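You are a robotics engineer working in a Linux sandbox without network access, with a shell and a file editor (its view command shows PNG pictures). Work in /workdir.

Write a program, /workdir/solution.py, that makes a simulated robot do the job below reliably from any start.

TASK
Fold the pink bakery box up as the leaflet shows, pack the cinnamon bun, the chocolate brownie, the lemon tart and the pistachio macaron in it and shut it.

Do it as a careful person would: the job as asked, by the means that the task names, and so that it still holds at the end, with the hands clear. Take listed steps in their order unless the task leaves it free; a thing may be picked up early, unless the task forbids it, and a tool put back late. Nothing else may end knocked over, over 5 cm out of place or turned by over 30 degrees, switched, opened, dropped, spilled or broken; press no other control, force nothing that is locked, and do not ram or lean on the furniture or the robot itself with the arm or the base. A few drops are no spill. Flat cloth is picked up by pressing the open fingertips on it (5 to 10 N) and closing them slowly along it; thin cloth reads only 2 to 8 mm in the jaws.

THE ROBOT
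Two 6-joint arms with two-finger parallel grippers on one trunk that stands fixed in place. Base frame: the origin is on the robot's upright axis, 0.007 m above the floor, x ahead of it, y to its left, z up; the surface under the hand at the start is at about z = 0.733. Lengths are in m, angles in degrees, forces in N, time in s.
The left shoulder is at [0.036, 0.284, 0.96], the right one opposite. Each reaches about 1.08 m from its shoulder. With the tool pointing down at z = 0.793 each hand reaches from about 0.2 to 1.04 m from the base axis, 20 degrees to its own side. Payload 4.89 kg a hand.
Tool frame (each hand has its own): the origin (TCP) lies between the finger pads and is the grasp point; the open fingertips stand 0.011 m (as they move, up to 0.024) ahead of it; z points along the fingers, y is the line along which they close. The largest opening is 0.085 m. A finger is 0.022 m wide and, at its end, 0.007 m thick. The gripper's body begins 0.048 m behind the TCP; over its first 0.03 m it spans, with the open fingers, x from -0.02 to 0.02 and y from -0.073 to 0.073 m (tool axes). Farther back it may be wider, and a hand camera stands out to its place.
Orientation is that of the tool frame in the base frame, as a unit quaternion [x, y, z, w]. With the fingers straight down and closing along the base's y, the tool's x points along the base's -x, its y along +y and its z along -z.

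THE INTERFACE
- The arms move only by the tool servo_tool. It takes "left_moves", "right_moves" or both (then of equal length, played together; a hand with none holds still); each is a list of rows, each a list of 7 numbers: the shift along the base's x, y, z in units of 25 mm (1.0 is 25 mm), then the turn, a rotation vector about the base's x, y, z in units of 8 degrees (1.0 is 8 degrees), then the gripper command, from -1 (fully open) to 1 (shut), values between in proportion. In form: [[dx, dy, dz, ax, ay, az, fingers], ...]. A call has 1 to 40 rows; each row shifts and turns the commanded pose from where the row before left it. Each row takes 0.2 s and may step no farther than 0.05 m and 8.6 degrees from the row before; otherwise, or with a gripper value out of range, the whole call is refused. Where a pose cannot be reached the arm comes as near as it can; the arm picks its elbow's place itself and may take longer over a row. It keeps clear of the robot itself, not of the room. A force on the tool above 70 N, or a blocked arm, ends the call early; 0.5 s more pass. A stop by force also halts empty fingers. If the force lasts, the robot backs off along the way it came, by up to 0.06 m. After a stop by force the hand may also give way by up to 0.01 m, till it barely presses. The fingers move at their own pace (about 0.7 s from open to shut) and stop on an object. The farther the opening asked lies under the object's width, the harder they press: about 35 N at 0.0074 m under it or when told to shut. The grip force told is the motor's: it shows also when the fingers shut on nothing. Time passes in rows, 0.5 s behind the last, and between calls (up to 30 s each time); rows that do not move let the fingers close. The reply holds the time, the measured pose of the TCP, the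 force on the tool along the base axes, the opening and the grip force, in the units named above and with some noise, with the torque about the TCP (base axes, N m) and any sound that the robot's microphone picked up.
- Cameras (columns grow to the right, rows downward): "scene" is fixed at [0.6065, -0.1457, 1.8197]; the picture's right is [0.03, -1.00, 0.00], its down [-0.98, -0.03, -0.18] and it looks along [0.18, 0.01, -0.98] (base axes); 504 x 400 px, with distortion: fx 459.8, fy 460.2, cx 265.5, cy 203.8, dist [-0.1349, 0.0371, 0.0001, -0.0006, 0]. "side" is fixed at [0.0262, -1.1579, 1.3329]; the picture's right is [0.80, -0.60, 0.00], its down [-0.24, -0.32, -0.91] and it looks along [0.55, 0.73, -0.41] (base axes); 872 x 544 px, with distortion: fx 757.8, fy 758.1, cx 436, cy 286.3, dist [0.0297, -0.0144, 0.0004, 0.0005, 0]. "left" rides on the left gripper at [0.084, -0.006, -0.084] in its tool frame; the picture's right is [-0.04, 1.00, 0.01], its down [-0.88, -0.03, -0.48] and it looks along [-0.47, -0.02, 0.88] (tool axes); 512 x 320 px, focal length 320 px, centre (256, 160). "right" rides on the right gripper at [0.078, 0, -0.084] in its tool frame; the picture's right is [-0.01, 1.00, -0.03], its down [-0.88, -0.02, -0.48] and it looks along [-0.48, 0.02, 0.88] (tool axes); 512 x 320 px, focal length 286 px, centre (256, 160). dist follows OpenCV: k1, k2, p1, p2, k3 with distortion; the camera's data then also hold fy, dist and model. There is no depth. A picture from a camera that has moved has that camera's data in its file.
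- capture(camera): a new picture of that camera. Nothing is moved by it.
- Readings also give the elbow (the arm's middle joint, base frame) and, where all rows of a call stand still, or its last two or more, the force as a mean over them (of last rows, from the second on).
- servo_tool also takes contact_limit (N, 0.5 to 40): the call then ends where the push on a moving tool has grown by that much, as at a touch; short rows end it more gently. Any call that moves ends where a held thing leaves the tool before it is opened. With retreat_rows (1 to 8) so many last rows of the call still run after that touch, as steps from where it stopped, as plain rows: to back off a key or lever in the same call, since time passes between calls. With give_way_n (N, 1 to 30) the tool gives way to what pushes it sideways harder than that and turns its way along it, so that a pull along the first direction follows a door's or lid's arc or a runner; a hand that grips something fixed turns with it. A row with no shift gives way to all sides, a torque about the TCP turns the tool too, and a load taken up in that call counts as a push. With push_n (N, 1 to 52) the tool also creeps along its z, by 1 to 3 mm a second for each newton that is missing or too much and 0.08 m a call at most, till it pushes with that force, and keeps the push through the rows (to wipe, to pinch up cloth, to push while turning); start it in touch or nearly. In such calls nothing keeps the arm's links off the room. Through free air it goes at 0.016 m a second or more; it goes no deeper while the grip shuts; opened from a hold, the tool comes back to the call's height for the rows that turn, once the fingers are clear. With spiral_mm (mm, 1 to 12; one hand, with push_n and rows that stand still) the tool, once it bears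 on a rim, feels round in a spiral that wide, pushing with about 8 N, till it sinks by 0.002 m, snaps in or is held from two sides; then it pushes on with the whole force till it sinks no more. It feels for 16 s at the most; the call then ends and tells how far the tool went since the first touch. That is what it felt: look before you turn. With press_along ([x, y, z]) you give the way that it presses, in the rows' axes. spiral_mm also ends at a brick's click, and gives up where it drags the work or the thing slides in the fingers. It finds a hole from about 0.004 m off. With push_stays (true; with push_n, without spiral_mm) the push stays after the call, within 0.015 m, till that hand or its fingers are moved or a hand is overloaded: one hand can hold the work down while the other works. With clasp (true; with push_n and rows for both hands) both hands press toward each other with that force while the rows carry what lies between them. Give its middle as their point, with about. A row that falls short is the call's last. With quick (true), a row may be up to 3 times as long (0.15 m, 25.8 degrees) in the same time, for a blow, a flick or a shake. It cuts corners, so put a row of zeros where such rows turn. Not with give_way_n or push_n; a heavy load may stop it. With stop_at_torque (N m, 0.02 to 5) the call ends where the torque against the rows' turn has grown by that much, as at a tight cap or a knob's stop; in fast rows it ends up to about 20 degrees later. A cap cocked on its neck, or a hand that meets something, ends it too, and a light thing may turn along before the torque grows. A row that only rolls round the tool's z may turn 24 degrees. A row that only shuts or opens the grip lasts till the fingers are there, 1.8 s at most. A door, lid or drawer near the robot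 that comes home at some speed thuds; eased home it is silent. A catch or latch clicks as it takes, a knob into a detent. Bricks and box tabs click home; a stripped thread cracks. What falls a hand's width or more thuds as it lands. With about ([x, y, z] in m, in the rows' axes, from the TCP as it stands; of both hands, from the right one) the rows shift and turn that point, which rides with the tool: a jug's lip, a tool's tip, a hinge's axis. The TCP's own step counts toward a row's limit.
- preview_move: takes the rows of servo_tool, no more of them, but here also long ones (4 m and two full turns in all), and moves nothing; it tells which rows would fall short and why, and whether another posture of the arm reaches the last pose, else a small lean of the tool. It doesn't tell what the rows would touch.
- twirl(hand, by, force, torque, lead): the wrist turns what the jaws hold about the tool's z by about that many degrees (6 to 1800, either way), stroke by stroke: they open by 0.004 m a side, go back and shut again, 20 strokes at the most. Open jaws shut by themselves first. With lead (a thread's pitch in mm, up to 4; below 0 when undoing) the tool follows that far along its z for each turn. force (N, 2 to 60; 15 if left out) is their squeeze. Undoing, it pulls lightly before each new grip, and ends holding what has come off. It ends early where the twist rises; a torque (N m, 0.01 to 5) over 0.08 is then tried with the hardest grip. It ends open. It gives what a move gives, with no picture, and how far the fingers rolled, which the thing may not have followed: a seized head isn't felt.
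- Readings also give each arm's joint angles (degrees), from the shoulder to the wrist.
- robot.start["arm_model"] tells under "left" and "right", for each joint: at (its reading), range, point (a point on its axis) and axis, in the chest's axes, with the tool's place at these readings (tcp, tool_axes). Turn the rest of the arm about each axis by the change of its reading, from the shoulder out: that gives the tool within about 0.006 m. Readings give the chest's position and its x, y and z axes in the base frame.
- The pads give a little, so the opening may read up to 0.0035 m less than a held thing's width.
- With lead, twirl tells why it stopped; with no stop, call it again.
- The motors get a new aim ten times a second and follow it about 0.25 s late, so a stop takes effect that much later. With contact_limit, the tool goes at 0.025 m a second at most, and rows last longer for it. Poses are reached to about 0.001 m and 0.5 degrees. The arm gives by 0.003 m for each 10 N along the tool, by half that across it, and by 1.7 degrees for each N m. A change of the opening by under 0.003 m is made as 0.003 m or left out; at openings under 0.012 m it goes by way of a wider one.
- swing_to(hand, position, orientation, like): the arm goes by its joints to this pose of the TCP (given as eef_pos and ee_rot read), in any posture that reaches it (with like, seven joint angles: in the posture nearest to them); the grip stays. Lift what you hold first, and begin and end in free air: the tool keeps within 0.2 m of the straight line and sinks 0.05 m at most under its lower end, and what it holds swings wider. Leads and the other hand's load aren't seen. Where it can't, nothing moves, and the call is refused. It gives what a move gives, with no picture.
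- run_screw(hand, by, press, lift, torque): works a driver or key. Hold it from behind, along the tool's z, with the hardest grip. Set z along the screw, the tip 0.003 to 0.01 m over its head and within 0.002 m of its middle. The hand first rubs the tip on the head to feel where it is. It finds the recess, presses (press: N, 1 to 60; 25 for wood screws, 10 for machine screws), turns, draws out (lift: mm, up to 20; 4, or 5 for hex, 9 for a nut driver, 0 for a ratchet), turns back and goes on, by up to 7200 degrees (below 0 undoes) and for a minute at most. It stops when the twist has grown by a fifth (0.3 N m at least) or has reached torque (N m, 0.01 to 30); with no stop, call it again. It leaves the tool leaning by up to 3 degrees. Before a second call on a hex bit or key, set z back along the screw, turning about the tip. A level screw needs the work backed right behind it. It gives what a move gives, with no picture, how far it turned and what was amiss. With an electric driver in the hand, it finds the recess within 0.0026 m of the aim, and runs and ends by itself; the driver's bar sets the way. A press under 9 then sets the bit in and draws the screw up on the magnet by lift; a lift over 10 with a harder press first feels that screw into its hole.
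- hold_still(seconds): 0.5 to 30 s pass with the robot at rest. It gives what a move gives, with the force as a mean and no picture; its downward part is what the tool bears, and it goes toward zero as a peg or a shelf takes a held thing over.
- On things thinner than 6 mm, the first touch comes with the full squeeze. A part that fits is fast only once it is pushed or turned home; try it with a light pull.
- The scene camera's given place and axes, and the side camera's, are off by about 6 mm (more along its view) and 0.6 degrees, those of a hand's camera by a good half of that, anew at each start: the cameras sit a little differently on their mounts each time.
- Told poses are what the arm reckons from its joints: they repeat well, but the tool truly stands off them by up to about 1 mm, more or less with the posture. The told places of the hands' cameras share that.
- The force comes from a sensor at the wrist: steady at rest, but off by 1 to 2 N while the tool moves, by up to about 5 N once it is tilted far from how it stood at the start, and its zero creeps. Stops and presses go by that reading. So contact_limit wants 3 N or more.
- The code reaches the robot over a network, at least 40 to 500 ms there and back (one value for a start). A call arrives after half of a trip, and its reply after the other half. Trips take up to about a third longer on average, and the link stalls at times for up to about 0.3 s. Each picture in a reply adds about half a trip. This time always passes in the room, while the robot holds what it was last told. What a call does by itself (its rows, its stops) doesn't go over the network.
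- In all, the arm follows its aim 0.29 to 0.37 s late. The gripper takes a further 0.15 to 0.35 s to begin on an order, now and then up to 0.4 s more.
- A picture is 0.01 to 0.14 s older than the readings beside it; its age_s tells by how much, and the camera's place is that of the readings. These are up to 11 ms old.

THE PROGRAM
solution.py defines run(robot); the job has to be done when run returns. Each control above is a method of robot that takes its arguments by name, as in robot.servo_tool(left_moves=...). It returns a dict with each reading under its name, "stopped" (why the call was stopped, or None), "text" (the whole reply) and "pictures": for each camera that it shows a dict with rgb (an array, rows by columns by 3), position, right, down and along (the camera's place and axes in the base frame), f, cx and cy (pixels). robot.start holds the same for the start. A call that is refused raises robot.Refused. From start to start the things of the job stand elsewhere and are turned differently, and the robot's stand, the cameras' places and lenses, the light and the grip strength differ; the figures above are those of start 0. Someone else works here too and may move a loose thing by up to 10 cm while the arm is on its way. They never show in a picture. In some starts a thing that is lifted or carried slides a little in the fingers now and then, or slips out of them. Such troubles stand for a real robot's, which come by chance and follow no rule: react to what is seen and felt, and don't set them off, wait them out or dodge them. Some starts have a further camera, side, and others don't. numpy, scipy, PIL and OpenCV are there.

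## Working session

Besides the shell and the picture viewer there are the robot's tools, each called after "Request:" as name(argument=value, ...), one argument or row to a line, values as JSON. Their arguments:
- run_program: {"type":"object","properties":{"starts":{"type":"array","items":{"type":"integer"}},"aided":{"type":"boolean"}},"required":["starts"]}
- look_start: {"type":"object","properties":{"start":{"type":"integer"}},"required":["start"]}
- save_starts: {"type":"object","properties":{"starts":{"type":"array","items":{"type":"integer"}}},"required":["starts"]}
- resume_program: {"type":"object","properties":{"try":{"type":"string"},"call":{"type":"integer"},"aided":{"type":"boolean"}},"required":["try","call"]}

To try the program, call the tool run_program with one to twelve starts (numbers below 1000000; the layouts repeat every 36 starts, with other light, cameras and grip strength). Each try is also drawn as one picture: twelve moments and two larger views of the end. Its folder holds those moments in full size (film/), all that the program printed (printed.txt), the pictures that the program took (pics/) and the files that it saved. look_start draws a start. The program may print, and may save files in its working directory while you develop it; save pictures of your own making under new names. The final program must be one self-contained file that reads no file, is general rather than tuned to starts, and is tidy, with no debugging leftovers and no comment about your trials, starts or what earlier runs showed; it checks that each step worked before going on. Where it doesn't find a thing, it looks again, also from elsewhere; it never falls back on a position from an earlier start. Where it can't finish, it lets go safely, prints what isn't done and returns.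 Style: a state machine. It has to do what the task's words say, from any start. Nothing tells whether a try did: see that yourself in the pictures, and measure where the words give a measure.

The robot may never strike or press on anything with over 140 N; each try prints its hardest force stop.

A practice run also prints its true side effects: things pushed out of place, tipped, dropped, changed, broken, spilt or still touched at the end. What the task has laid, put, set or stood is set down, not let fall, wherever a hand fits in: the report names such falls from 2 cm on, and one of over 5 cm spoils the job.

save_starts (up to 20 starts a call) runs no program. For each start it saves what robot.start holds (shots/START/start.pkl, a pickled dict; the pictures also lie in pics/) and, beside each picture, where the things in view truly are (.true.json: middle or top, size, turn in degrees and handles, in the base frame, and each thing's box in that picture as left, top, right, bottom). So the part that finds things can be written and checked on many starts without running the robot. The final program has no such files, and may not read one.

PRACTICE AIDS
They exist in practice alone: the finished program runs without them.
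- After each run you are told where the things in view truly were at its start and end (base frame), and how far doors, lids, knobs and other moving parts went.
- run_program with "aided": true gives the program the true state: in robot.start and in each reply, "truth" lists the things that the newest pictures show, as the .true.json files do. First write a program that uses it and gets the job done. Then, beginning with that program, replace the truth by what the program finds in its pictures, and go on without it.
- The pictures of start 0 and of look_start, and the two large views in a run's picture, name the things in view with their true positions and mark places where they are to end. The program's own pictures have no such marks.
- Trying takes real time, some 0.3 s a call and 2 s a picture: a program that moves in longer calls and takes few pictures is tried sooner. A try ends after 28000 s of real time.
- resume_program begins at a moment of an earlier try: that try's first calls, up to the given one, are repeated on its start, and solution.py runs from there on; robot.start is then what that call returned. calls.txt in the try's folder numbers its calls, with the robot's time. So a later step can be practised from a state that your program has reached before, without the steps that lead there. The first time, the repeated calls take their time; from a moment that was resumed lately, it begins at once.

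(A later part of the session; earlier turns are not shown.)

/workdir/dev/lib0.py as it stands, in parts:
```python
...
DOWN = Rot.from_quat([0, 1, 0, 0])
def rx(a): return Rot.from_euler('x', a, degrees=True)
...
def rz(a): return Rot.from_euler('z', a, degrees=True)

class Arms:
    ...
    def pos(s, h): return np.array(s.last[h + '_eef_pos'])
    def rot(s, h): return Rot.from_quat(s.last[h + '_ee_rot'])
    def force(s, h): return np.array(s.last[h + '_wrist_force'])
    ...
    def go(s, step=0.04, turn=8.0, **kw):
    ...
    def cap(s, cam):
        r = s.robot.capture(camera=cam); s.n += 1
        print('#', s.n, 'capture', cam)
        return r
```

```bash
cd /workdir; ls -R runs/003_start0 | head -100; head -c 3500 runs/003_start0/printed.txt; cat runs/003_start0/calls.txt | cut -c1-200
```

```text
runs/003_start0:
calls.txt
film
film.png
pics
printed.txt
solution.py

runs/003_start0/film:
00_0s.png
01_0s.png
02_8s.png
03_8s.png
04_8s.png
05_14s.png
06_14s.png
07_21s.png
08_21s.png
09_21s.png
10_25s.png
11_25s.png

runs/003_start0/pics:
000_left.json
000_left.png
000_right.json
000_right.png
000_scene.json
000_scene.png
000_side.json
000_side.png
002_right.json
002_right.png
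004_right.json
004_right.png
007_right.json
007_right.png
009_right.json
009_right.png
011_right.json
011_right.png
014_right.json
014_right.png
016_right.json
016_right.png
017_side.json
017_side.png
020_right.json
020_right.png
022_right.json
022_right.png
/workdir/runs/003_start0 ['.link', 'solution.py', 'printed.txt', 'pics']
['pink bakery box', 'cinnamon bun', 'pink bakery box inside', 'chocolate brownie', 'lemon tart', 'pistachio macaron', 'pink bakery box right side', 'pink bakery box right back ear', 'pink bakery box back wall', 'pink bakery box right front ear', 'pink bakery box right lid wing', 'pink bakery box lid', 'pink bakery box front wall', 'pink bakery box left side', 'pink bakery box left back ear', 'pink bakery box wall top']
# 1 t 2.1 r [ 0.9206 -0.2691  1.    ] F[ 0.   0.4 -1.6] g0.0851/0.0  
clock: 2.1
left_eef_pos: [0.5712, 0.1954, 1.0574]
left_ee_rot: [0.0, 1.0, 0.0, 0.001]
left_wrist_force: [0.2, 0.0, 0.1]
left_ft_torque: [0.02, 0.04, 0.0]
left_finger_gap: 0.0851
left_finger_force: 0.1
left_joint angles: [9.9, 7.9, 0.0, 94.1, 102.1, 90.0, 9.9]
left_elbow: [0.1159, 0.403, 1.381]
right_eef_pos: [0.9206, -0.2691, 1.0]
right_ee_rot: [0.147, 0.974, -0.025, 0.17]
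right_wrist_force: [0.0, 0.4, -1.6]
right_ft_torque: [-0.09, -0.09, -0.02]
right_finger_gap: 0.0851
right_finger_force: 0.0
right_joint angles: [3.0, 46.4, 0.0, 52.0, 117.1, 96.6, 19.0]
right_elbow: [0.3669, -0.3969, 1.253]
right joints allow a turn about the tool's z of: [150.0, -190.0]
chest position: [0.0, 0.0003, 0.9599]
chest axes: [[1.0, 0.0001, 0.0], [-0.0001, 1.0, -0.0001], [0.0, 0.0001, 1.0]]
dict_keys(['stopped', 'text', 'clock', 'left_eef_pos', 'left_ee_rot', 'left_wrist_force', 'left_ft_torque', 'left_finger_gap', 'left_finger_force', 'left_joint angles', 'left_elbow', 'right_eef_pos', 'right_ee_rot', 'right_wrist_force', 'right_ft_torque', 'right_finger_gap', 'right_finger_force', 'right_joint angles', 'right_elbow', "right joints allow a turn about the tool's z of", 'chest position', 'chest axes', 'truth', 'pictures']) dict_keys([]) 1.7128081321716309
['pink bakery box', 'cinnamon bun', 'pink bakery box inside', 'chocolate brownie', 'lemon tart', 'pistachio macaron', 'bakery box leaflet', 'pink bakery box left side', 'pink bakery box left front ear', 'pink bakery box left back ear', 'pink bakery box front wall', 'pink bakery box back wall', 'pink bakery box wall top', 'pink bakery box inner wall', 'pink bakery box left lid wing', 'pink bakery box right side']
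# 2 capture right
taken dict_keys(['stopped', 'text', 'taken', 'truth', 'pictures']) 0.5226421356201172
['pink bakery box', 'cinnamon bun', 'pink bakery box inside', 'chocolate brownie', 'lemon tart', 'pistachio macaron', 'bakery box leaflet', 'pink bakery box left side', 'pink bakery box left front ear', 'pink bakery box left back ear', 'pink bakery box front wall', 'pink bakery box back wall', 'pink bakery box wall top', 'pink bakery box inner wall', 'pink bakery box left lid wing', 'pink bakery box right side']
# 3 t 4.7 r [ 1.0196 -0.1958  0.9402] F[ 0.2  0.2 -1.7] g0.0851/0.1  
# 4 capture right
# 5 t 7.5 r [ 0.9599 -0.3851  0.9398] F[ 0.3  0.7 -1.4] g0.0851/0.1  
# 6 capture right
# 7 t 10.0 r [ 0.8013 -0.1519  0.9046] F[0.1 0.4 2.7] g0.0851/0.1  
# 8 capture right
['pink bakery box', 'cinnamon bun', 'pink bakery box inside', 'chocolate brownie', 'lemon tart', 'pistachio macaron', 'pink bakery box front wall', 'pink bakery box wall top', 'pink bakery box inner wall', 'pink bakery box left front ear', 'pink bakery box left side', 'pink bakery box right front ear', 'pink bakery box right side', 'pink bakery box back wall', 'pink bakery box left back ear', 'walnut serving board']
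# 9 t 12.1 r [ 0.7604 -0.3298  0.9017] F[0.2 1.1 2.7] g0.0851/1 2.1 s servo_tool
2 2.2 s capture
3 4.7 s servo_tool
4 4.8 s capture
5 7.5 s servo_tool
6 7.6 s capture
7 10.0 s servo_tool
8 10.1 s capture
9 12.1 s servo_tool
10 12.2 s capture
11 14.0 s servo_tool
12 14.1 s capture
13 18.1 s servo_tool
14 18.2 s capture
15 18.4 s capture
16 21.4 s servo_tool
17 21.5 s capture
18 24.7 s servo_tool
19 24.9 s capture
```

View /workdir/runs/003_start0/film.png

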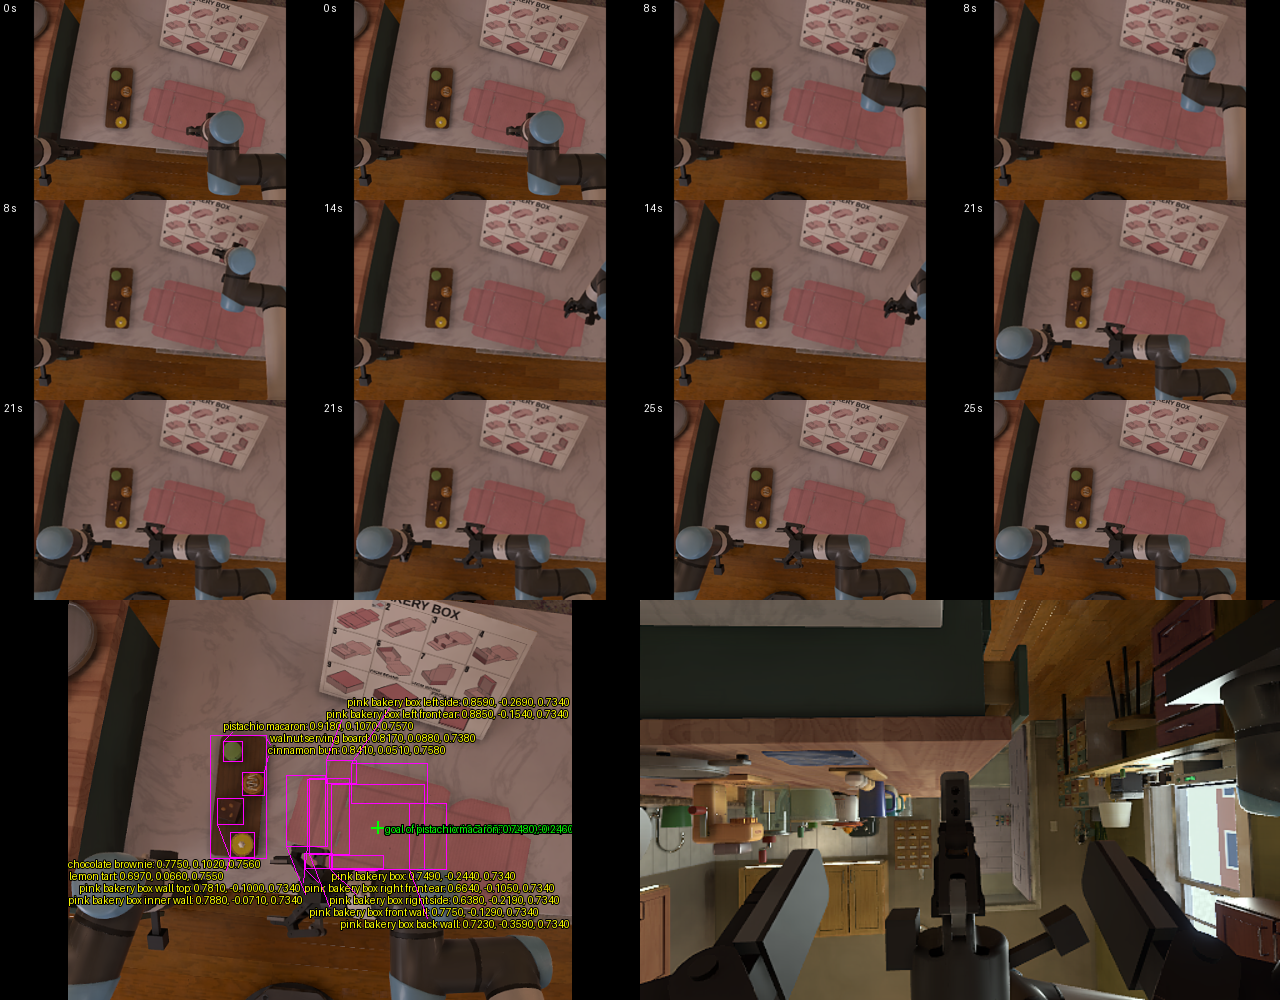

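```bash
cd /workdir; cat > dev/mont.py <<'E'
import sys,cv2,numpy as np,glob,os
def mont(files,cols,scale,out,flip=True):
    ims=[]
    for f in files:
        a=cv2.imread(f)
        if flip and ('_left' in f or '_right' in f): a=np.ascontiguousarray(a[::-1,::-1])
        W,H=int(512*scale),int(320*scale)
        k=min(W/a.shape[1],H/a.shape[0])
        a=cv2.resize(a,None,fx=k,fy=k,interpolation=cv2.INTER_CUBIC if k>1 else cv2.INTER_AREA)
        b=np.zeros((H,W,3),np.uint8); b[:a.shape[0],:a.shape[1]]=a[:H,:W]
        cv2.putText(b,os.path.basename(f)[:-4],(3,14),0,0.5,(0,255,255),1); ims.append(b)
    while len(ims)%cols: ims.append(ims[0]*0)
    cv2.imwrite(out,np.vstack([np.hstack(ims[i:i+cols]) for i in range(0,len(ims),cols)]))
if __name__=='__main__':
    mont(sys.argv[4:],int(sys.argv[2]),float(sys.argv[3]),sys.argv[1])
E
P=runs/003_start0/pics; python3 dev/mont.py v/a.png 2 1.8 $P/002_right.png $P/004_right.png $P/007_right.png $P/009_right.png $P/016_right.png $P/020_right.png
```

```text
(no output)
```

View /workdir/v/a.png

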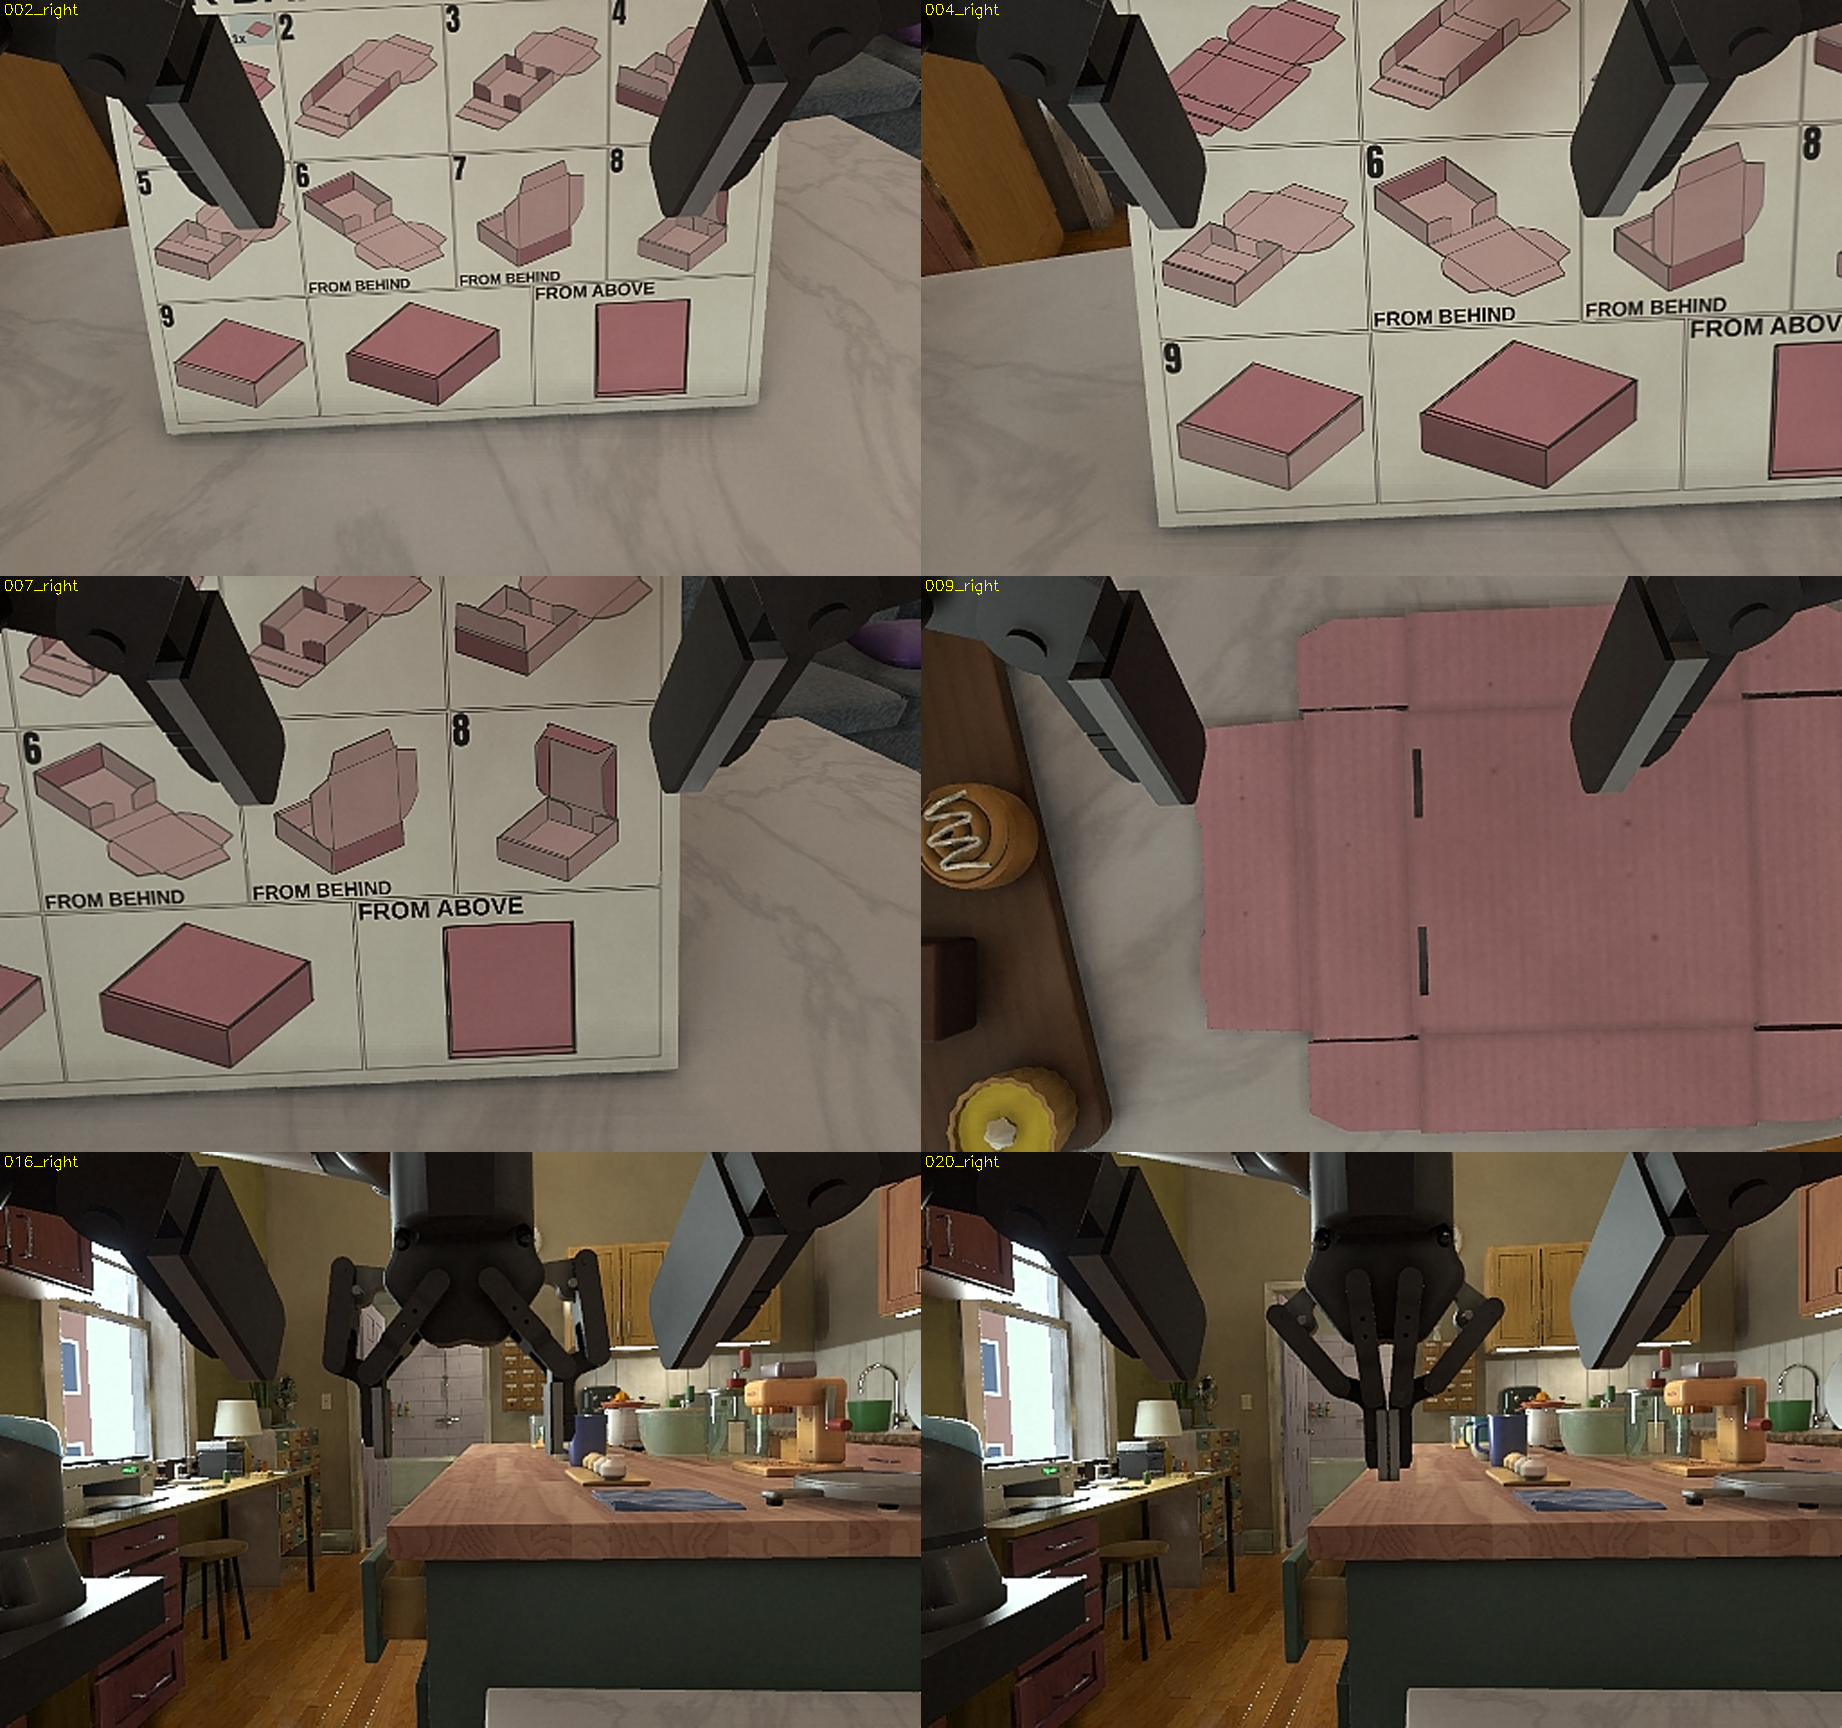

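```bash
cd /workdir; cat > dev/rect.py <<'E'
import json,cv2,numpy as np
from scipy.spatial.transform import Rotation as Rot
def load(f):
    c=json.load(open(f[:-4]+'.json')); c['rgb']=cv2.imread(f)[...,::-1].copy()
    for k in ('position','right','down','along'): c[k]=np.array(c[k])
    return c
def project(c,P):
    d=P-c['position']; z=d@c['along']; x=d@c['right']/z; y=d@c['down']/z
    if 'dist' in c:
        k1,k2,p1,p2,k3=c['dist']; r=x*x+y*y; g=1+r*(k1+r*(k2+r*k3))
        x,y=x*g+2*p1*x*y+p2*(r+2*x*x), y*g+p1*(r+2*y*y)+2*p2*x*y
    return np.stack([c['f']*x+c['cx'],c.get('fy',c['f'])*y+c['cy']],-1)
if __name__=='__main__':
    R=Rot.from_euler('z',-12.75,degrees=True)
    out=[]
    for f,(v0,v1) in (('009',(220,20)),('011',(20,-180)),('014',(-180,-380))):
        c=load(f'runs/003_start0/pics/{f}_right.png')
        V,U=np.meshgrid(np.arange(v0,v1,-1/3),np.arange(150,-150,-1/3))
        P=R.apply(np.stack([U,V,U*0+3],-1).reshape(-1,3)/1000)+[0.749,-0.244,0.733]
        uv=project(c,P).reshape(U.shape+(2,)).astype(np.float32)
        out.append(cv2.remap(c['rgb'],uv[...,0],uv[...,1],cv2.INTER_CUBIC)[...,::-1])
    a=np.hstack(out).copy(); b=a.copy()
    for v in range(220,-380,-20):
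        x=(220-v)*3; cv2.line(b,(x,0),(x,900),(255,255,0),1); cv2.putText(a,str(v),(x,12),0,0.4,(0,255,255))
    for u in range(140,-150,-20):
        y=(150-u)*3; cv2.line(b,(0,y),(1800,y),(255,255,0),1); cv2.putText(a,str(u),(0,y),0,0.4,(0,255,255))
    cv2.imwrite('v/a.png',cv2.addWeighted(a,1.2,b,0.15,0))
E
python3 dev/rect.py
python3 -c "
import cv2,numpy as np
P='runs/003_start0/pics/'
ims=[cv2.imread(P+f+'_right.png')[::-1,::-1][0:200,140:380] for f in ('016','020','022')]
a=np.hstack(ims).astype(np.float32)/255
cv2.imwrite('v/b.png',cv2.resize(a**0.55*255,None,fx=2.6,fy=2.6,interpolation=cv2.INTER_CUBIC))"; cat runs/003_start0/pics/016_right.json
```

```text
{"position": [0.6005, -0.161, 1.0041], "right": [-0.9995, -0.0175, 0.0265], "down": [0.0259, 0.031, 0.9991], "along": [-0.0183, 0.9994, -0.0305], "f": 285.7, "cx": 256.0, "cy": 160.0, "age_s": 0.082}[ WARN:0@0.026] global loadsave.cpp:1063 imwrite_ Unsupported depth image for selected encoder is fallbacked to CV_8U.
```

View /workdir/v/a.png

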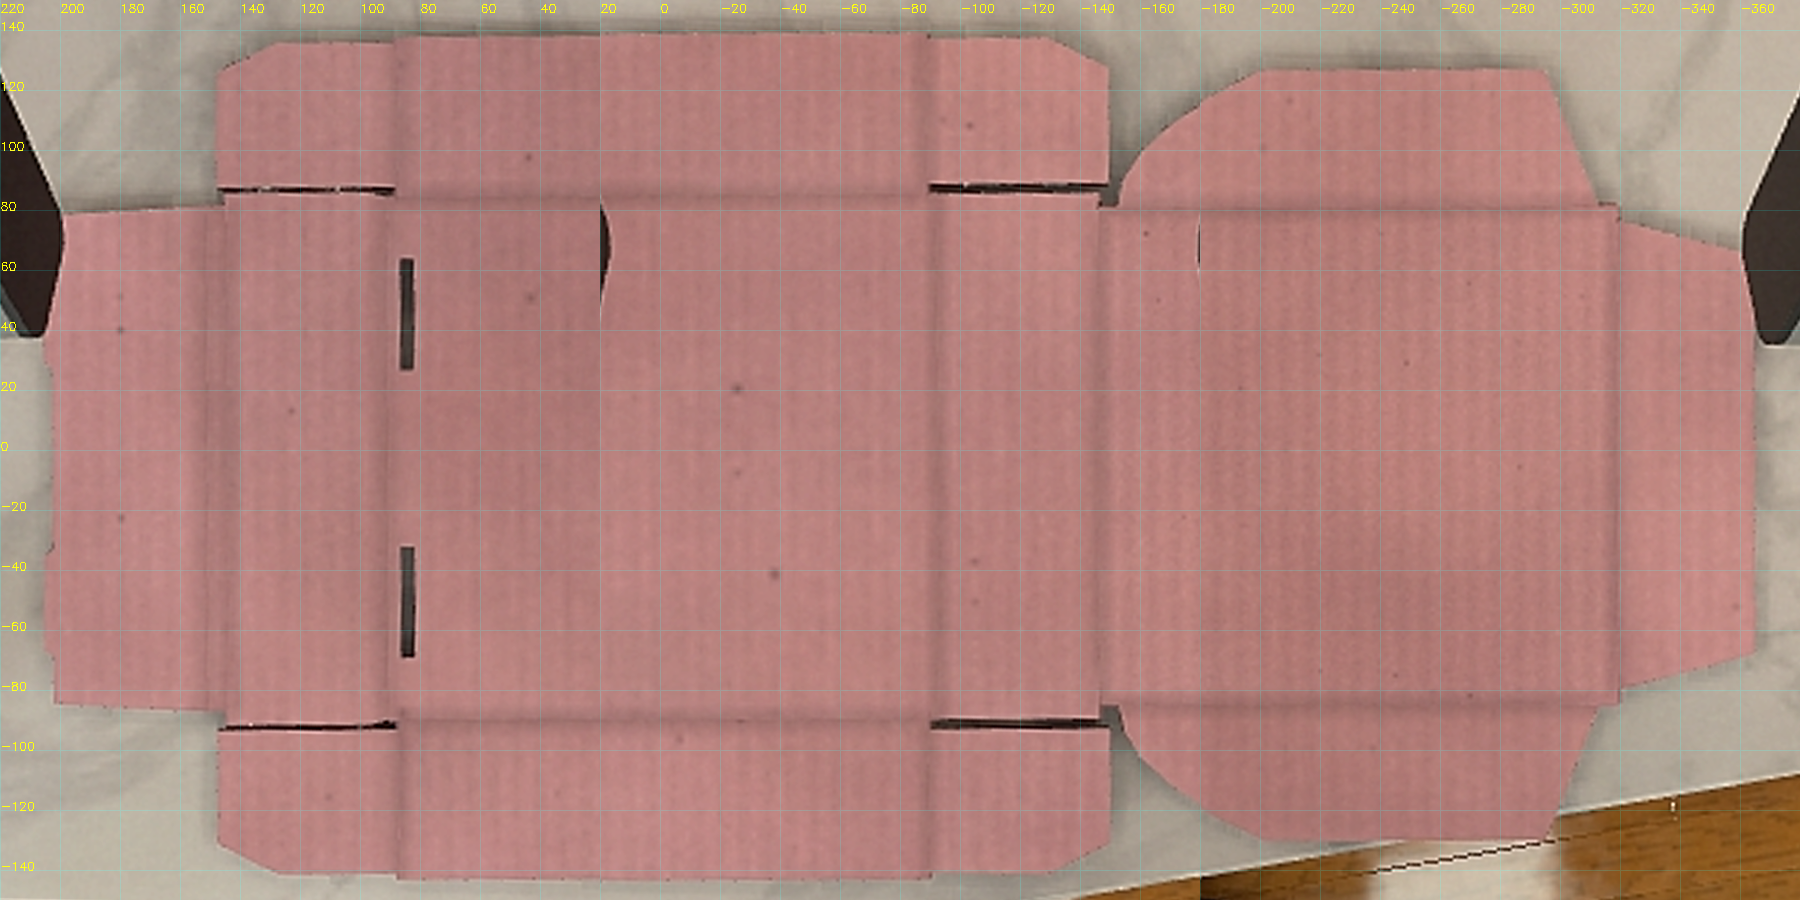

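View /workdir/v/b.png

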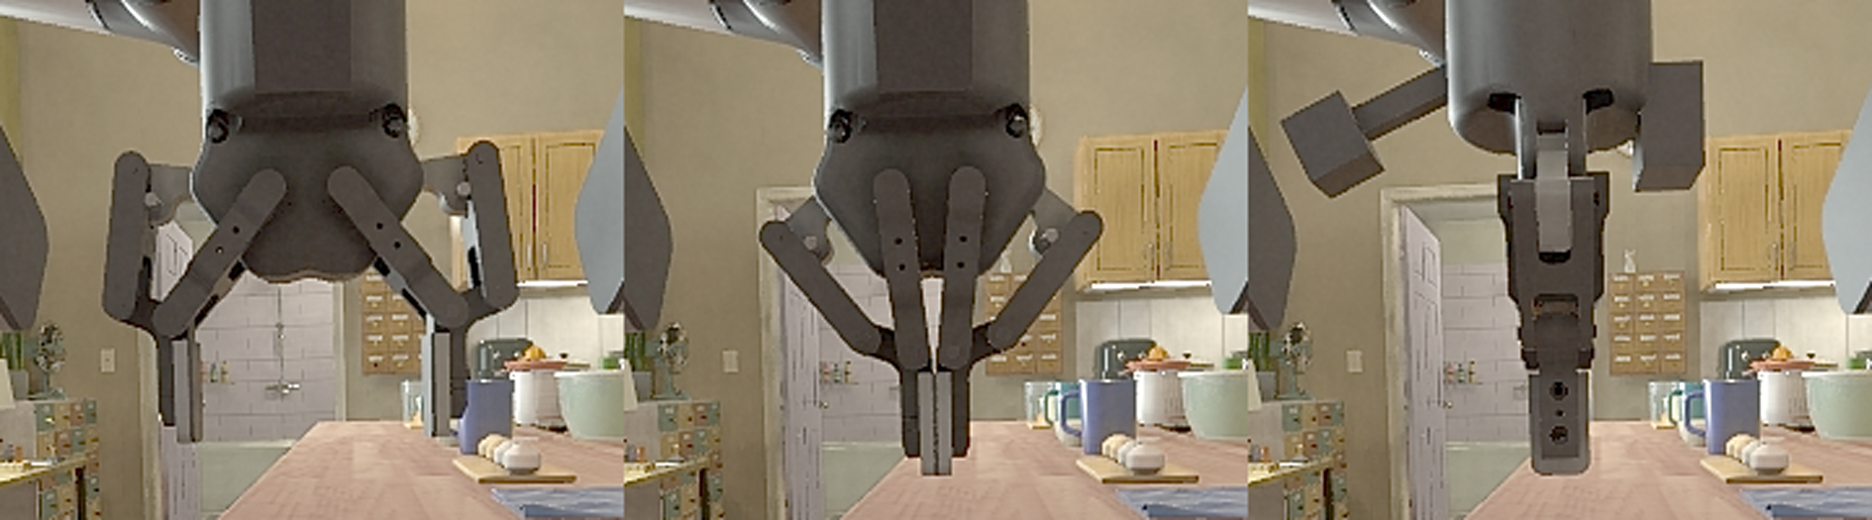

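```bash
cd /workdir/dev; cat >> lib0.py <<'E'
def tiplen(g): return 0.0106 - 0.0434 + np.sqrt(0.05715**2 - (g / 2 - 0.0053)**2)
def truth(r):
    T = {t['name']: t for t in r.get('truth', [])}
    b = T.get('pink bakery box')
    print('    T', b and (b['centre'], b['yaw'], b['tilt']), {n[16:]: t['now'] for n, t in sorted(T.items()) if 'now' in t and abs(t['now'])>0.4})
    return T
class Box:
    def __init__(s, c, yaw): s.c = np.array(c, float); s.R = rz(yaw)
    def p(s, u, v, w): return s.c + s.R.apply(np.array([u, v, w]) / 1000)
    def tip(s, u, v, w, R, g=0.0, n=1, off=(0,0,0)):
        R = s.R * R
        return (s.p(u, v, w) - R.apply(np.array(off)/1000+[0, 0, tiplen(g/1000)]), R, g/1000, n)
    def loc(s, A, h):
        return s.R.inv().apply(A.pos(h) + A.rot(h).apply([0, 0, tiplen(A.last[h+'_finger_gap'])]) - s.c) * 1000
E
cat > e2.py <<'E'
def run(robot):
    A = Arms(robot)
    B = Box([0.749,-0.244,0.733], -12.75)
    RL = rx(-20)*DOWN
    RR = DOWN
    A.go(left=[B.tip(0,70,150,RL)], right=[B.tip(-152,-40,100,RR)])
    A.go(left=[B.tip(0,70,15,RL)], right=[B.tip(-155,-20,10,RR)])
    print(B.loc(A,'left'),B.loc(A,'right'))
    r=A.go(left=[B.tip(0,70,-5,RL)], step=0.002, contact_limit=15); print(r['text'])
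    print(B.loc(A,'left'))
    A.go(left=[(None,None,None,3)]); print(B.loc(A,'left'))
    A.go(left=[(None,None,None,3)]); print(B.loc(A,'left'))
    r=A.go(right=[B.tip(-155,-20,-5,RR)], step=0.001, contact_limit=4); print(B.loc(A,'right'), A.force('left'))
    z=B.loc(A,'right')[2]+A.force('right')[2]*0.3
    A.go(right=[B.tip(-155,-20,z+0.7,RR)]); print(B.loc(A,'right'), A.force('left'))
    r=A.go(right=[B.tip(-140,-20,z+0.7,RR)], step=0.0007, contact_limit=4); print(B.loc(A,'right'), A.force('left')); truth(r)
    A.cap('left'); A.cap('side')
    p=B.loc(A,'right')
    for a in range(5,61,5):
        r=A.go(right=[B.tip(p[0]+0.3+54*(1-np.cos(np.radians(a))),-20,p[2]+54*np.sin(np.radians(min(a,35))),RR)], step=0.002); print(B.loc(A,'right'), A.force('left')); truth(r)
    A.cap('left')
    for u in (-115,-105,-98,-130,-90,-80,-125,-70,-120,-60,-120):
        r=A.go(right=[B.tip(u,-20,31,RR)], step=0.005); print(B.loc(A,'right'), A.force('left')); truth(r)
    A.cap('left'); A.cap('side')
    truth(robot.hold_still(seconds=10))
    truth(robot.hold_still(seconds=20))
E
cat lib0.py e2.py > ../solution.py
```

```text
(no output)
```

Request:
run_program(
  starts=[0],
  aided=true,
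)

```text
start 0: the program ran to its end; ended at 91 s after 38 calls; force stops 0; side effects: bakebox is still touched; picture: runs/004_start0/film.png
truly, at the start (base frame, m): pink bakery box middle [0.749, -0.244, 0.734], turned 167.0 degrees; cinnamon bun middle [0.841, 0.051, 0.758], turned -176.0 degrees; pink bakery box inside top [0.748, -0.246, 0.736], turned 167.0 degrees; chocolate brownie middle [0.775, 0.102, 0.756], turned -14.0 degrees; lemon tart middle [0.697, 0.066, 0.755], turned -113.0 degrees; pistachio macaron middle [0.918, 0.107, 0.757], turned 52.0 degrees; pink bakery box right side middle [0.638, -0.219, 0.734], turned to 0.0 degrees (shut 90.0, open 0.0); pink bakery box right back ear middle [0.613, -0.334, 0.734], turned to 0.0 degrees (shut 90.0, open 0.0); pink bakery box back wall middle [0.723, -0.359, 0.734], turned to -0.0 degrees (shut 90.0, open 0.0); pink bakery box right front ear middle [0.664, -0.105, 0.734], turned to -0.0 degrees (shut 90.0, open 0.0); pink bakery box right lid wing middle [0.597, -0.451, 0.734], turned to 0.0 degrees (shut 90.0, open 0.0); pink bakery box lid middle [0.698, -0.47, 0.734], turned to 0.0 degrees (shut 90.0, open 0.0); pink bakery box front wall middle [0.775, -0.129, 0.734], turned to -0.0 degrees (shut 90.0, open 0.0); pink bakery box left side middle [0.859, -0.269, 0.734], turned to 0.0 degrees (shut 90.0, open 0.0); pink bakery box left back ear middle [0.833, -0.384, 0.734], turned to 0.0 degrees (shut 90.0, open 0.0); pink bakery box wall top middle [0.781, -0.1, 0.734], turned to -0.0 degrees (shut 90.0, open 0.0)
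truly, at the end (base frame, m): pink bakery box middle [0.759, -0.246, 0.734], turned 167.0 degrees; cinnamon bun middle [0.841, 0.051, 0.758], turned -176.0 degrees; pink bakery box inside top [0.759, -0.248, 0.736], turned 167.0 degrees; chocolate brownie middle [0.775, 0.102, 0.756], turned -14.0 degrees; lemon tart middle [0.697, 0.066, 0.755], turned -113.0 degrees; pistachio macaron middle [0.918, 0.107, 0.757], turned 52.0 degrees; pink bakery box front wall middle [0.785, -0.131, 0.734], turned to -0.0 degrees (shut 90.0, open 0.0); pink bakery box right side middle [0.649, -0.221, 0.734], turned to 0.0 degrees (shut 90.0, open 0.0); pink bakery box wall top middle [0.792, -0.102, 0.734], turned to -0.0 degrees (shut 90.0, open 0.0); pink bakery box inner wall middle [0.799, -0.073, 0.734], turned to 0.0 degrees (shut 90.0, open 0.0); pink bakery box right back ear middle [0.623, -0.336, 0.734], turned to 0.0 degrees (shut 90.0, open 0.0); pink bakery box right front ear middle [0.675, -0.106, 0.734], turned to 0.0 degrees (shut 90.0, open 0.0); pink bakery box left front ear middle [0.895, -0.157, 0.734], turned to 0.0 degrees (shut 90.0, open 0.0); pink bakery box left side middle [0.87, -0.271, 0.734], turned to -0.0 degrees (shut 90.0, open 0.0); pink bakery box back wall middle [0.733, -0.361, 0.734], turned to -0.0 degrees (shut 90.0, open 0.0); pink bakery box right lid wing middle [0.607, -0.452, 0.734], turned to 0.0 degrees (shut 90.0, open 0.0)
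truly, parts that move: pink bakery box right side turns from 90 (shut) to 0 (open) degrees: 0 at the start, 0 to 0 on the way, 0 at the end; pink bakery box right back ear turns from 90 (shut) to 0 (open) degrees: 0 at the start, 0 to 0 on the way, 0 at the end; pink bakery box back wall turns from 90 (shut) to 0 (open) degrees: -0 at the start, -0 to -0 on the way, -0 at the end; pink bakery box right front ear turns from 90 (shut) to 0 (open) degrees: -0 at the start, -0 to -0 on the way, 0 at the end; pink bakery box right lid wing turns from 90 (shut) to 0 (open) degrees: 0 at the start, 0 to 0 on the way, 0 at the end; pink bakery box lid turns from 90 (shut) to 0 (open) degrees: 0 at the start, 0 to 0 on the way, 0 at the end; pink bakery box front wall turns from 90 (shut) to 0 (open) degrees: -0 at the start, -0 to -0 on the way, -0 at the end; pink bakery box left side turns from 90 (shut) to 0 (open) degrees: 0 at the start, 0 to 0 on the way, -0 at the end
. ] g0.0/28.2  
[-123.772   -20.7764   30.6963] [ 0.6 -0.6  1.2]
    T ([0.759, -0.246, 0.734], 167.0, 0) {}
# 20 t 32.5 r [ 0.6269 -0.2367  0.789 ] F[-0.1  0.1 -0.1] g0.0/28.3  
[-120.6951  -19.8751   31.8963] [ 0.  -0.9  1.7]
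    T ([0.759, -0.246, 0.734], 167.0, 0) {}
# 21 t 33.7 r [ 0.6302 -0.2375  0.788 ] F[ 0.1 -0.2  0. ] g0.0/28.2  
[-117.3211  -19.7354   30.8967] [ 0.6 -1.   1.3]
    T ([0.759, -0.246, 0.734], 167.0, 0) {}
# 22 t 35.0 r [ 0.6345 -0.2386  0.788 ] F[-0.1  0.1  0.2] g0.0/28.4  
[-112.8575  -20.0988   30.8965] [ 0.  -1.1  1.7]
    T ([0.759, -0.246, 0.734], 167.0, 0) {}
# 23 capture left
# 24 t 36.1 r [ 0.6327 -0.2385  0.7885] F[0.2 0.1 0. ] g0.0/27.9  
[-114.71    -20.1643   31.3968] [ 0.3 -1.   1.2]
    T ([0.759, -0.246, 0.734], 167.0, 0) {}
# 25 t 37.3 r [ 0.6418 -0.2402  0.7883] F[-0.3  0.   0.2] g0.0/28.4  
[-105.39    -20.0004   31.1963] [ 0.5 -0.7  1.4]
    T ([0.759, -0.246, 0.734], 167.0, 0) {}
# 26 t 38.4 r [ 0.6489 -0.2417  0.7884] F[-0.3  0.2 -0.2] g0.0/28.0  
[-98.1341 -19.8964  31.2963] [ 0.5 -1.1  1.3]
    T ([0.759, -0.246, 0.734], 167.0, 0) {}
# 27 t 40.5 r [ 0.6187 -0.2347  0.7882] F[ 0.7 -0.4  0.3] g0.0/28.4  
[-129.0862  -19.7286   31.0964] [ 0.6 -0.6  1.4]
    T ([0.759, -0.246, 0.734], 167.0, 0) {}
# 28 t 42.9 r [ 0.6566 -0.2433  0.7879] F[ 0.1 -0.1 -0.1] g0.0/27.9  
[-90.3401 -19.5714  30.7968] [ 0.7 -1.   1.3]
    T ([0.759, -0.246, 0.734], 167.0, 0) {}
# 29 t 44.2 r [ 0.667  -0.2457  0.7882] F[0.  0.1 0.1] g0.0/27.9  
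[-79.5868 -19.899   31.0967] [ 0.4 -1.1  1.5]
    T ([0.759, -0.246, 0.734], 167.0, 0) {}
# 30 t 47.0 r [ 0.6227 -0.2361  0.7883] F[0.5 0.2 0.7] g0.0/28.1  
[-124.9452  -20.0252   31.1967] [ 0.9 -0.9  1.5]
    T ([0.759, -0.246, 0.734], 167.0, 0) {}
# 31 t 49.9 r [ 0.6762 -0.2484  0.7885] F[0.  0.5 0. ] g0.0/28.0  
[-69.9752 -20.4487  31.3965] [ 0.7 -1.1  1.7]
    T ([0.759, -0.246, 0.734], 167.0, 0) {}
# 32 t 52.7 r [ 0.6272 -0.2375  0.7886] F[0.5 0.1 0.4] g0.0/28.8  
[-120.1726  -20.6317   31.4965] [ 0.8 -0.9  1.3]
    T ([0.759, -0.246, 0.734], 167.0, 0) {}
# 33 t 56.0 r [ 0.6867 -0.2504  0.7883] F[-0.7  0.5 -0.3] g0.0/28.3  
[-59.3674 -19.8479  31.1967] [ 0.6 -1.   1.4]
    T ([0.759, -0.246, 0.734], 167.0, 0) {}
# 34 t 59.3 r [ 0.6267 -0.2374  0.7884] F[0.3 0.  0.1] g0.0/28.1  
[-120.8261  -20.6605   31.2967] [ 0.6 -1.2  1.4]
    T ([0.759, -0.246, 0.734], 167.0, 0) {}
# 35 capture left
# 36 capture side
    T ([0.759, -0.246, 0.734], 167.0, 0) {}
    T ([0.759, -0.246, 0.734], 167.0, 0) {}
```

```bash
cd /workdir; cat $(ls -d runs/* | tail -1)/printed.txt | head -70
```

```text
# 1 t 3.1 l [ 0.7655 -0.1678  0.9054] F[ 0.3 -0.4  0.3] g0.0/28.0 r [ 0.5917 -0.2497  0.8576] F[-0.1  0.3  0.1] g0.0/27.8  
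# 2 t 4.6 l [ 0.7666 -0.1674  0.7708] F[ 0.8 -1.3  0.6] g0.0/27.7 r [ 0.594  -0.2285  0.7664] F[ 0.  -0.1  0.4] g0.0/28.0  
[ 0.2823 70.3795 15.1398] [-154.6633  -18.9521    9.2968]
# 3 t 7.8 l [ 0.7671 -0.1673  0.7597] F[ 0.7 -1.1  2.8] g0.0/27.8 stopped in row 11 (left hand): the force on the tool changed by as much as was asked; the commanded pose now lies on the row's line, as far along as the tool got 
clock: 7.8
left_eef_pos: [0.7671, -0.1673, 0.7597]
left_ee_rot: [0.113, 0.978, -0.174, -0.018]
left_wrist_force: [0.7, -1.1, 2.8]
left_ft_torque: [0.16, 0.13, -0.07]
left_finger_gap: 0.0
left_finger_force: 27.8
left_joint angles: [26.2, 70.9, 0.0, 37.1, 112.9, 70.4, 13.9]
left_elbow: [0.417, 0.237, 1.099]
right_eef_pos: [0.5941, -0.2288, 0.7666]
right_ee_rot: [0.108, 0.994, 0.003, -0.001]
right_wrist_force: [0.2, 0.1, 0.4]
right_ft_torque: [0.0, 0.04, 0.01]
right_finger_gap: 0.0
right_finger_force: 28.4
right_joint angles: [5.9, 31.0, 0.0, 112.7, 143.6, 89.7, 18.3]
right_elbow: [0.277, -0.3909, 1.3239]
left joints allow a turn about the tool's z of: [190.0, -160.0]
chest position: [0.0, 0.0002, 0.9599]
chest axes: [[1.0, 0.0, 0.0], [0.0, 1.0, 0.0], [0.0, 0.0, 1.0]]
stopped in row 11 (left hand): the force on the tool changed by as much as was asked; the commanded pose now lies on the row's line, as far along as the tool got
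[ 0.7629 70.5     4.0717]
# 4 t 9.1 l [ 0.7671 -0.1673  0.7597] F[ 0.6 -1.8  3. ] g0.0/27.8  
[ 0.7629 70.5     4.0717]
# 5 t 10.4 l [ 0.7671 -0.1673  0.7597] F[ 0.6 -1.7  2.8] g0.0/27.9  
[ 0.7629 70.5     4.0717]
# 6 t 13.4 r [ 0.5938 -0.2287  0.7566] F[ 0.1 -0.1  0.8] g0.0/28.2 stopped in row 12 (right hand): the force on the tool changed by as much as was asked; the commanded pose now lies on the row's line, as far along as the tool got 
[-154.8142  -19.1913   -0.5032] [ 0.6 -1.4  1.7]
# 7 t 14.3 r [ 0.594  -0.2295  0.7578] F[0.1 0.  0.2] g0.0/28.0  
[-154.3676  -20.1614    0.6965] [ 0.4 -1.3  1.6]
# 8 t 19.3 r [ 0.6082 -0.2307  0.7574] F[-0.6  0.1  0.2] g0.0/25.0  
[-140.2529  -18.1979    0.2965] [ 0.4 -1.   1.5]
    T ([0.759, -0.246, 0.734], 167.0, 0) {}
# 9 capture left
# 10 capture side
# 11 t 21.0 r [ 0.608  -0.2337  0.7625] F[ 0.4  0.5 -0.2] g0.0/28.2  
[-139.8553  -20.982     5.3965] [ 0.4 -0.5  1.2]
    T ([0.759, -0.246, 0.734], 167.0, 0) {}
# 12 t 22.3 r [ 0.6088 -0.2328  0.7665] F[-0.2  0.3 -0.5] g0.0/28.2  
[-139.0179  -20.0446    9.3971] [ 0.7 -1.1  1.3]
    T ([0.759, -0.246, 0.734], 167.0, 0) {}
# 13 t 23.7 r [ 0.6101 -0.2326  0.7715] F[ 0.1  0.  -0.4] g0.0/27.8  
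[-137.9857  -19.5839   14.3963] [ 0.4 -0.8  1.3]
    T ([0.759, -0.246, 0.734], 167.0, 0) {}
# 14 t 25.0 r [ 0.6114 -0.2336  0.7756] F[0.2 0.2 0. ] g0.0/28.2  
[-136.5183  -20.0807   18.4967] [ 0.4 -0.7  1.3]
    T ([0.759, -0.246, 0.734], 167.0, 0) {}
# 15 t 26.4 r [ 0.6128 -0.2334  0.7806] F[ 0.1  0.3 -0.5] g0.0/28.1  
[-135.1704  -19.8162   23.4965] [ 0.4 -0.6  1.7]
    T ([0.759, -0.246, 0.734], 167.0, 0) {}
# 16 t 27.8 r [ 0.6155 -0.234   0.7845] F[ 0.6  0.2 -0.2] g0.0/28.4  
[-132.4797  -19.5715   27.3968] [ 0.3 -0.7  1.1]
    T ([0.759, -0.246, 0.734], 167.0, 0) {}
# 17 t 29.1 r [ 0.6178 -0.2352  0.7877] F[-0.3  0.   0.1] g0.0/28.7  
[-129.9017  -20.4204   30.5963] [ 0.3 -0.9  0.9]
    T ([0.759, -0.246, 0.734], 167.0, 0) {}
# 18 t 30.2 r [ 0.6199 -0.235   0.7889] F[-0.5  0.2 -0.1] g0.0/28.3  
[-127.8977  -19.7619   31.7963] [ 0.4 -0.6  1.1]
    T ([0.759, -0.246, 0.734], 167.0, 0) {}
# 19 t 31.4 r [ 0.6237 -0.2369  0.7878] F[0.2 0.1 0. ] g0.0/28.2  
[-123.772   -20.7764   30.6963] [ 0.6 -0.6  1.2]
    T ([0.759, -0.246, 0.734], 167.0, 0) {}
# 20 t 32.5 r [ 0.6269 -0.2367  0.789 ] F[-0.1  0.1 -0.1] g0.0/28.3  
[-120.6951  -19.8751   31.8963] [ 0.  -0.9  1.7]
    T ([0.759, -0.246, 0.734], 167.0, 0) {}
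# 21 t 33.7 r [ 0.6302 -0.2375  0.788 ] F[ 0.1 -0.2  0. ] g0.0/28.2  
```

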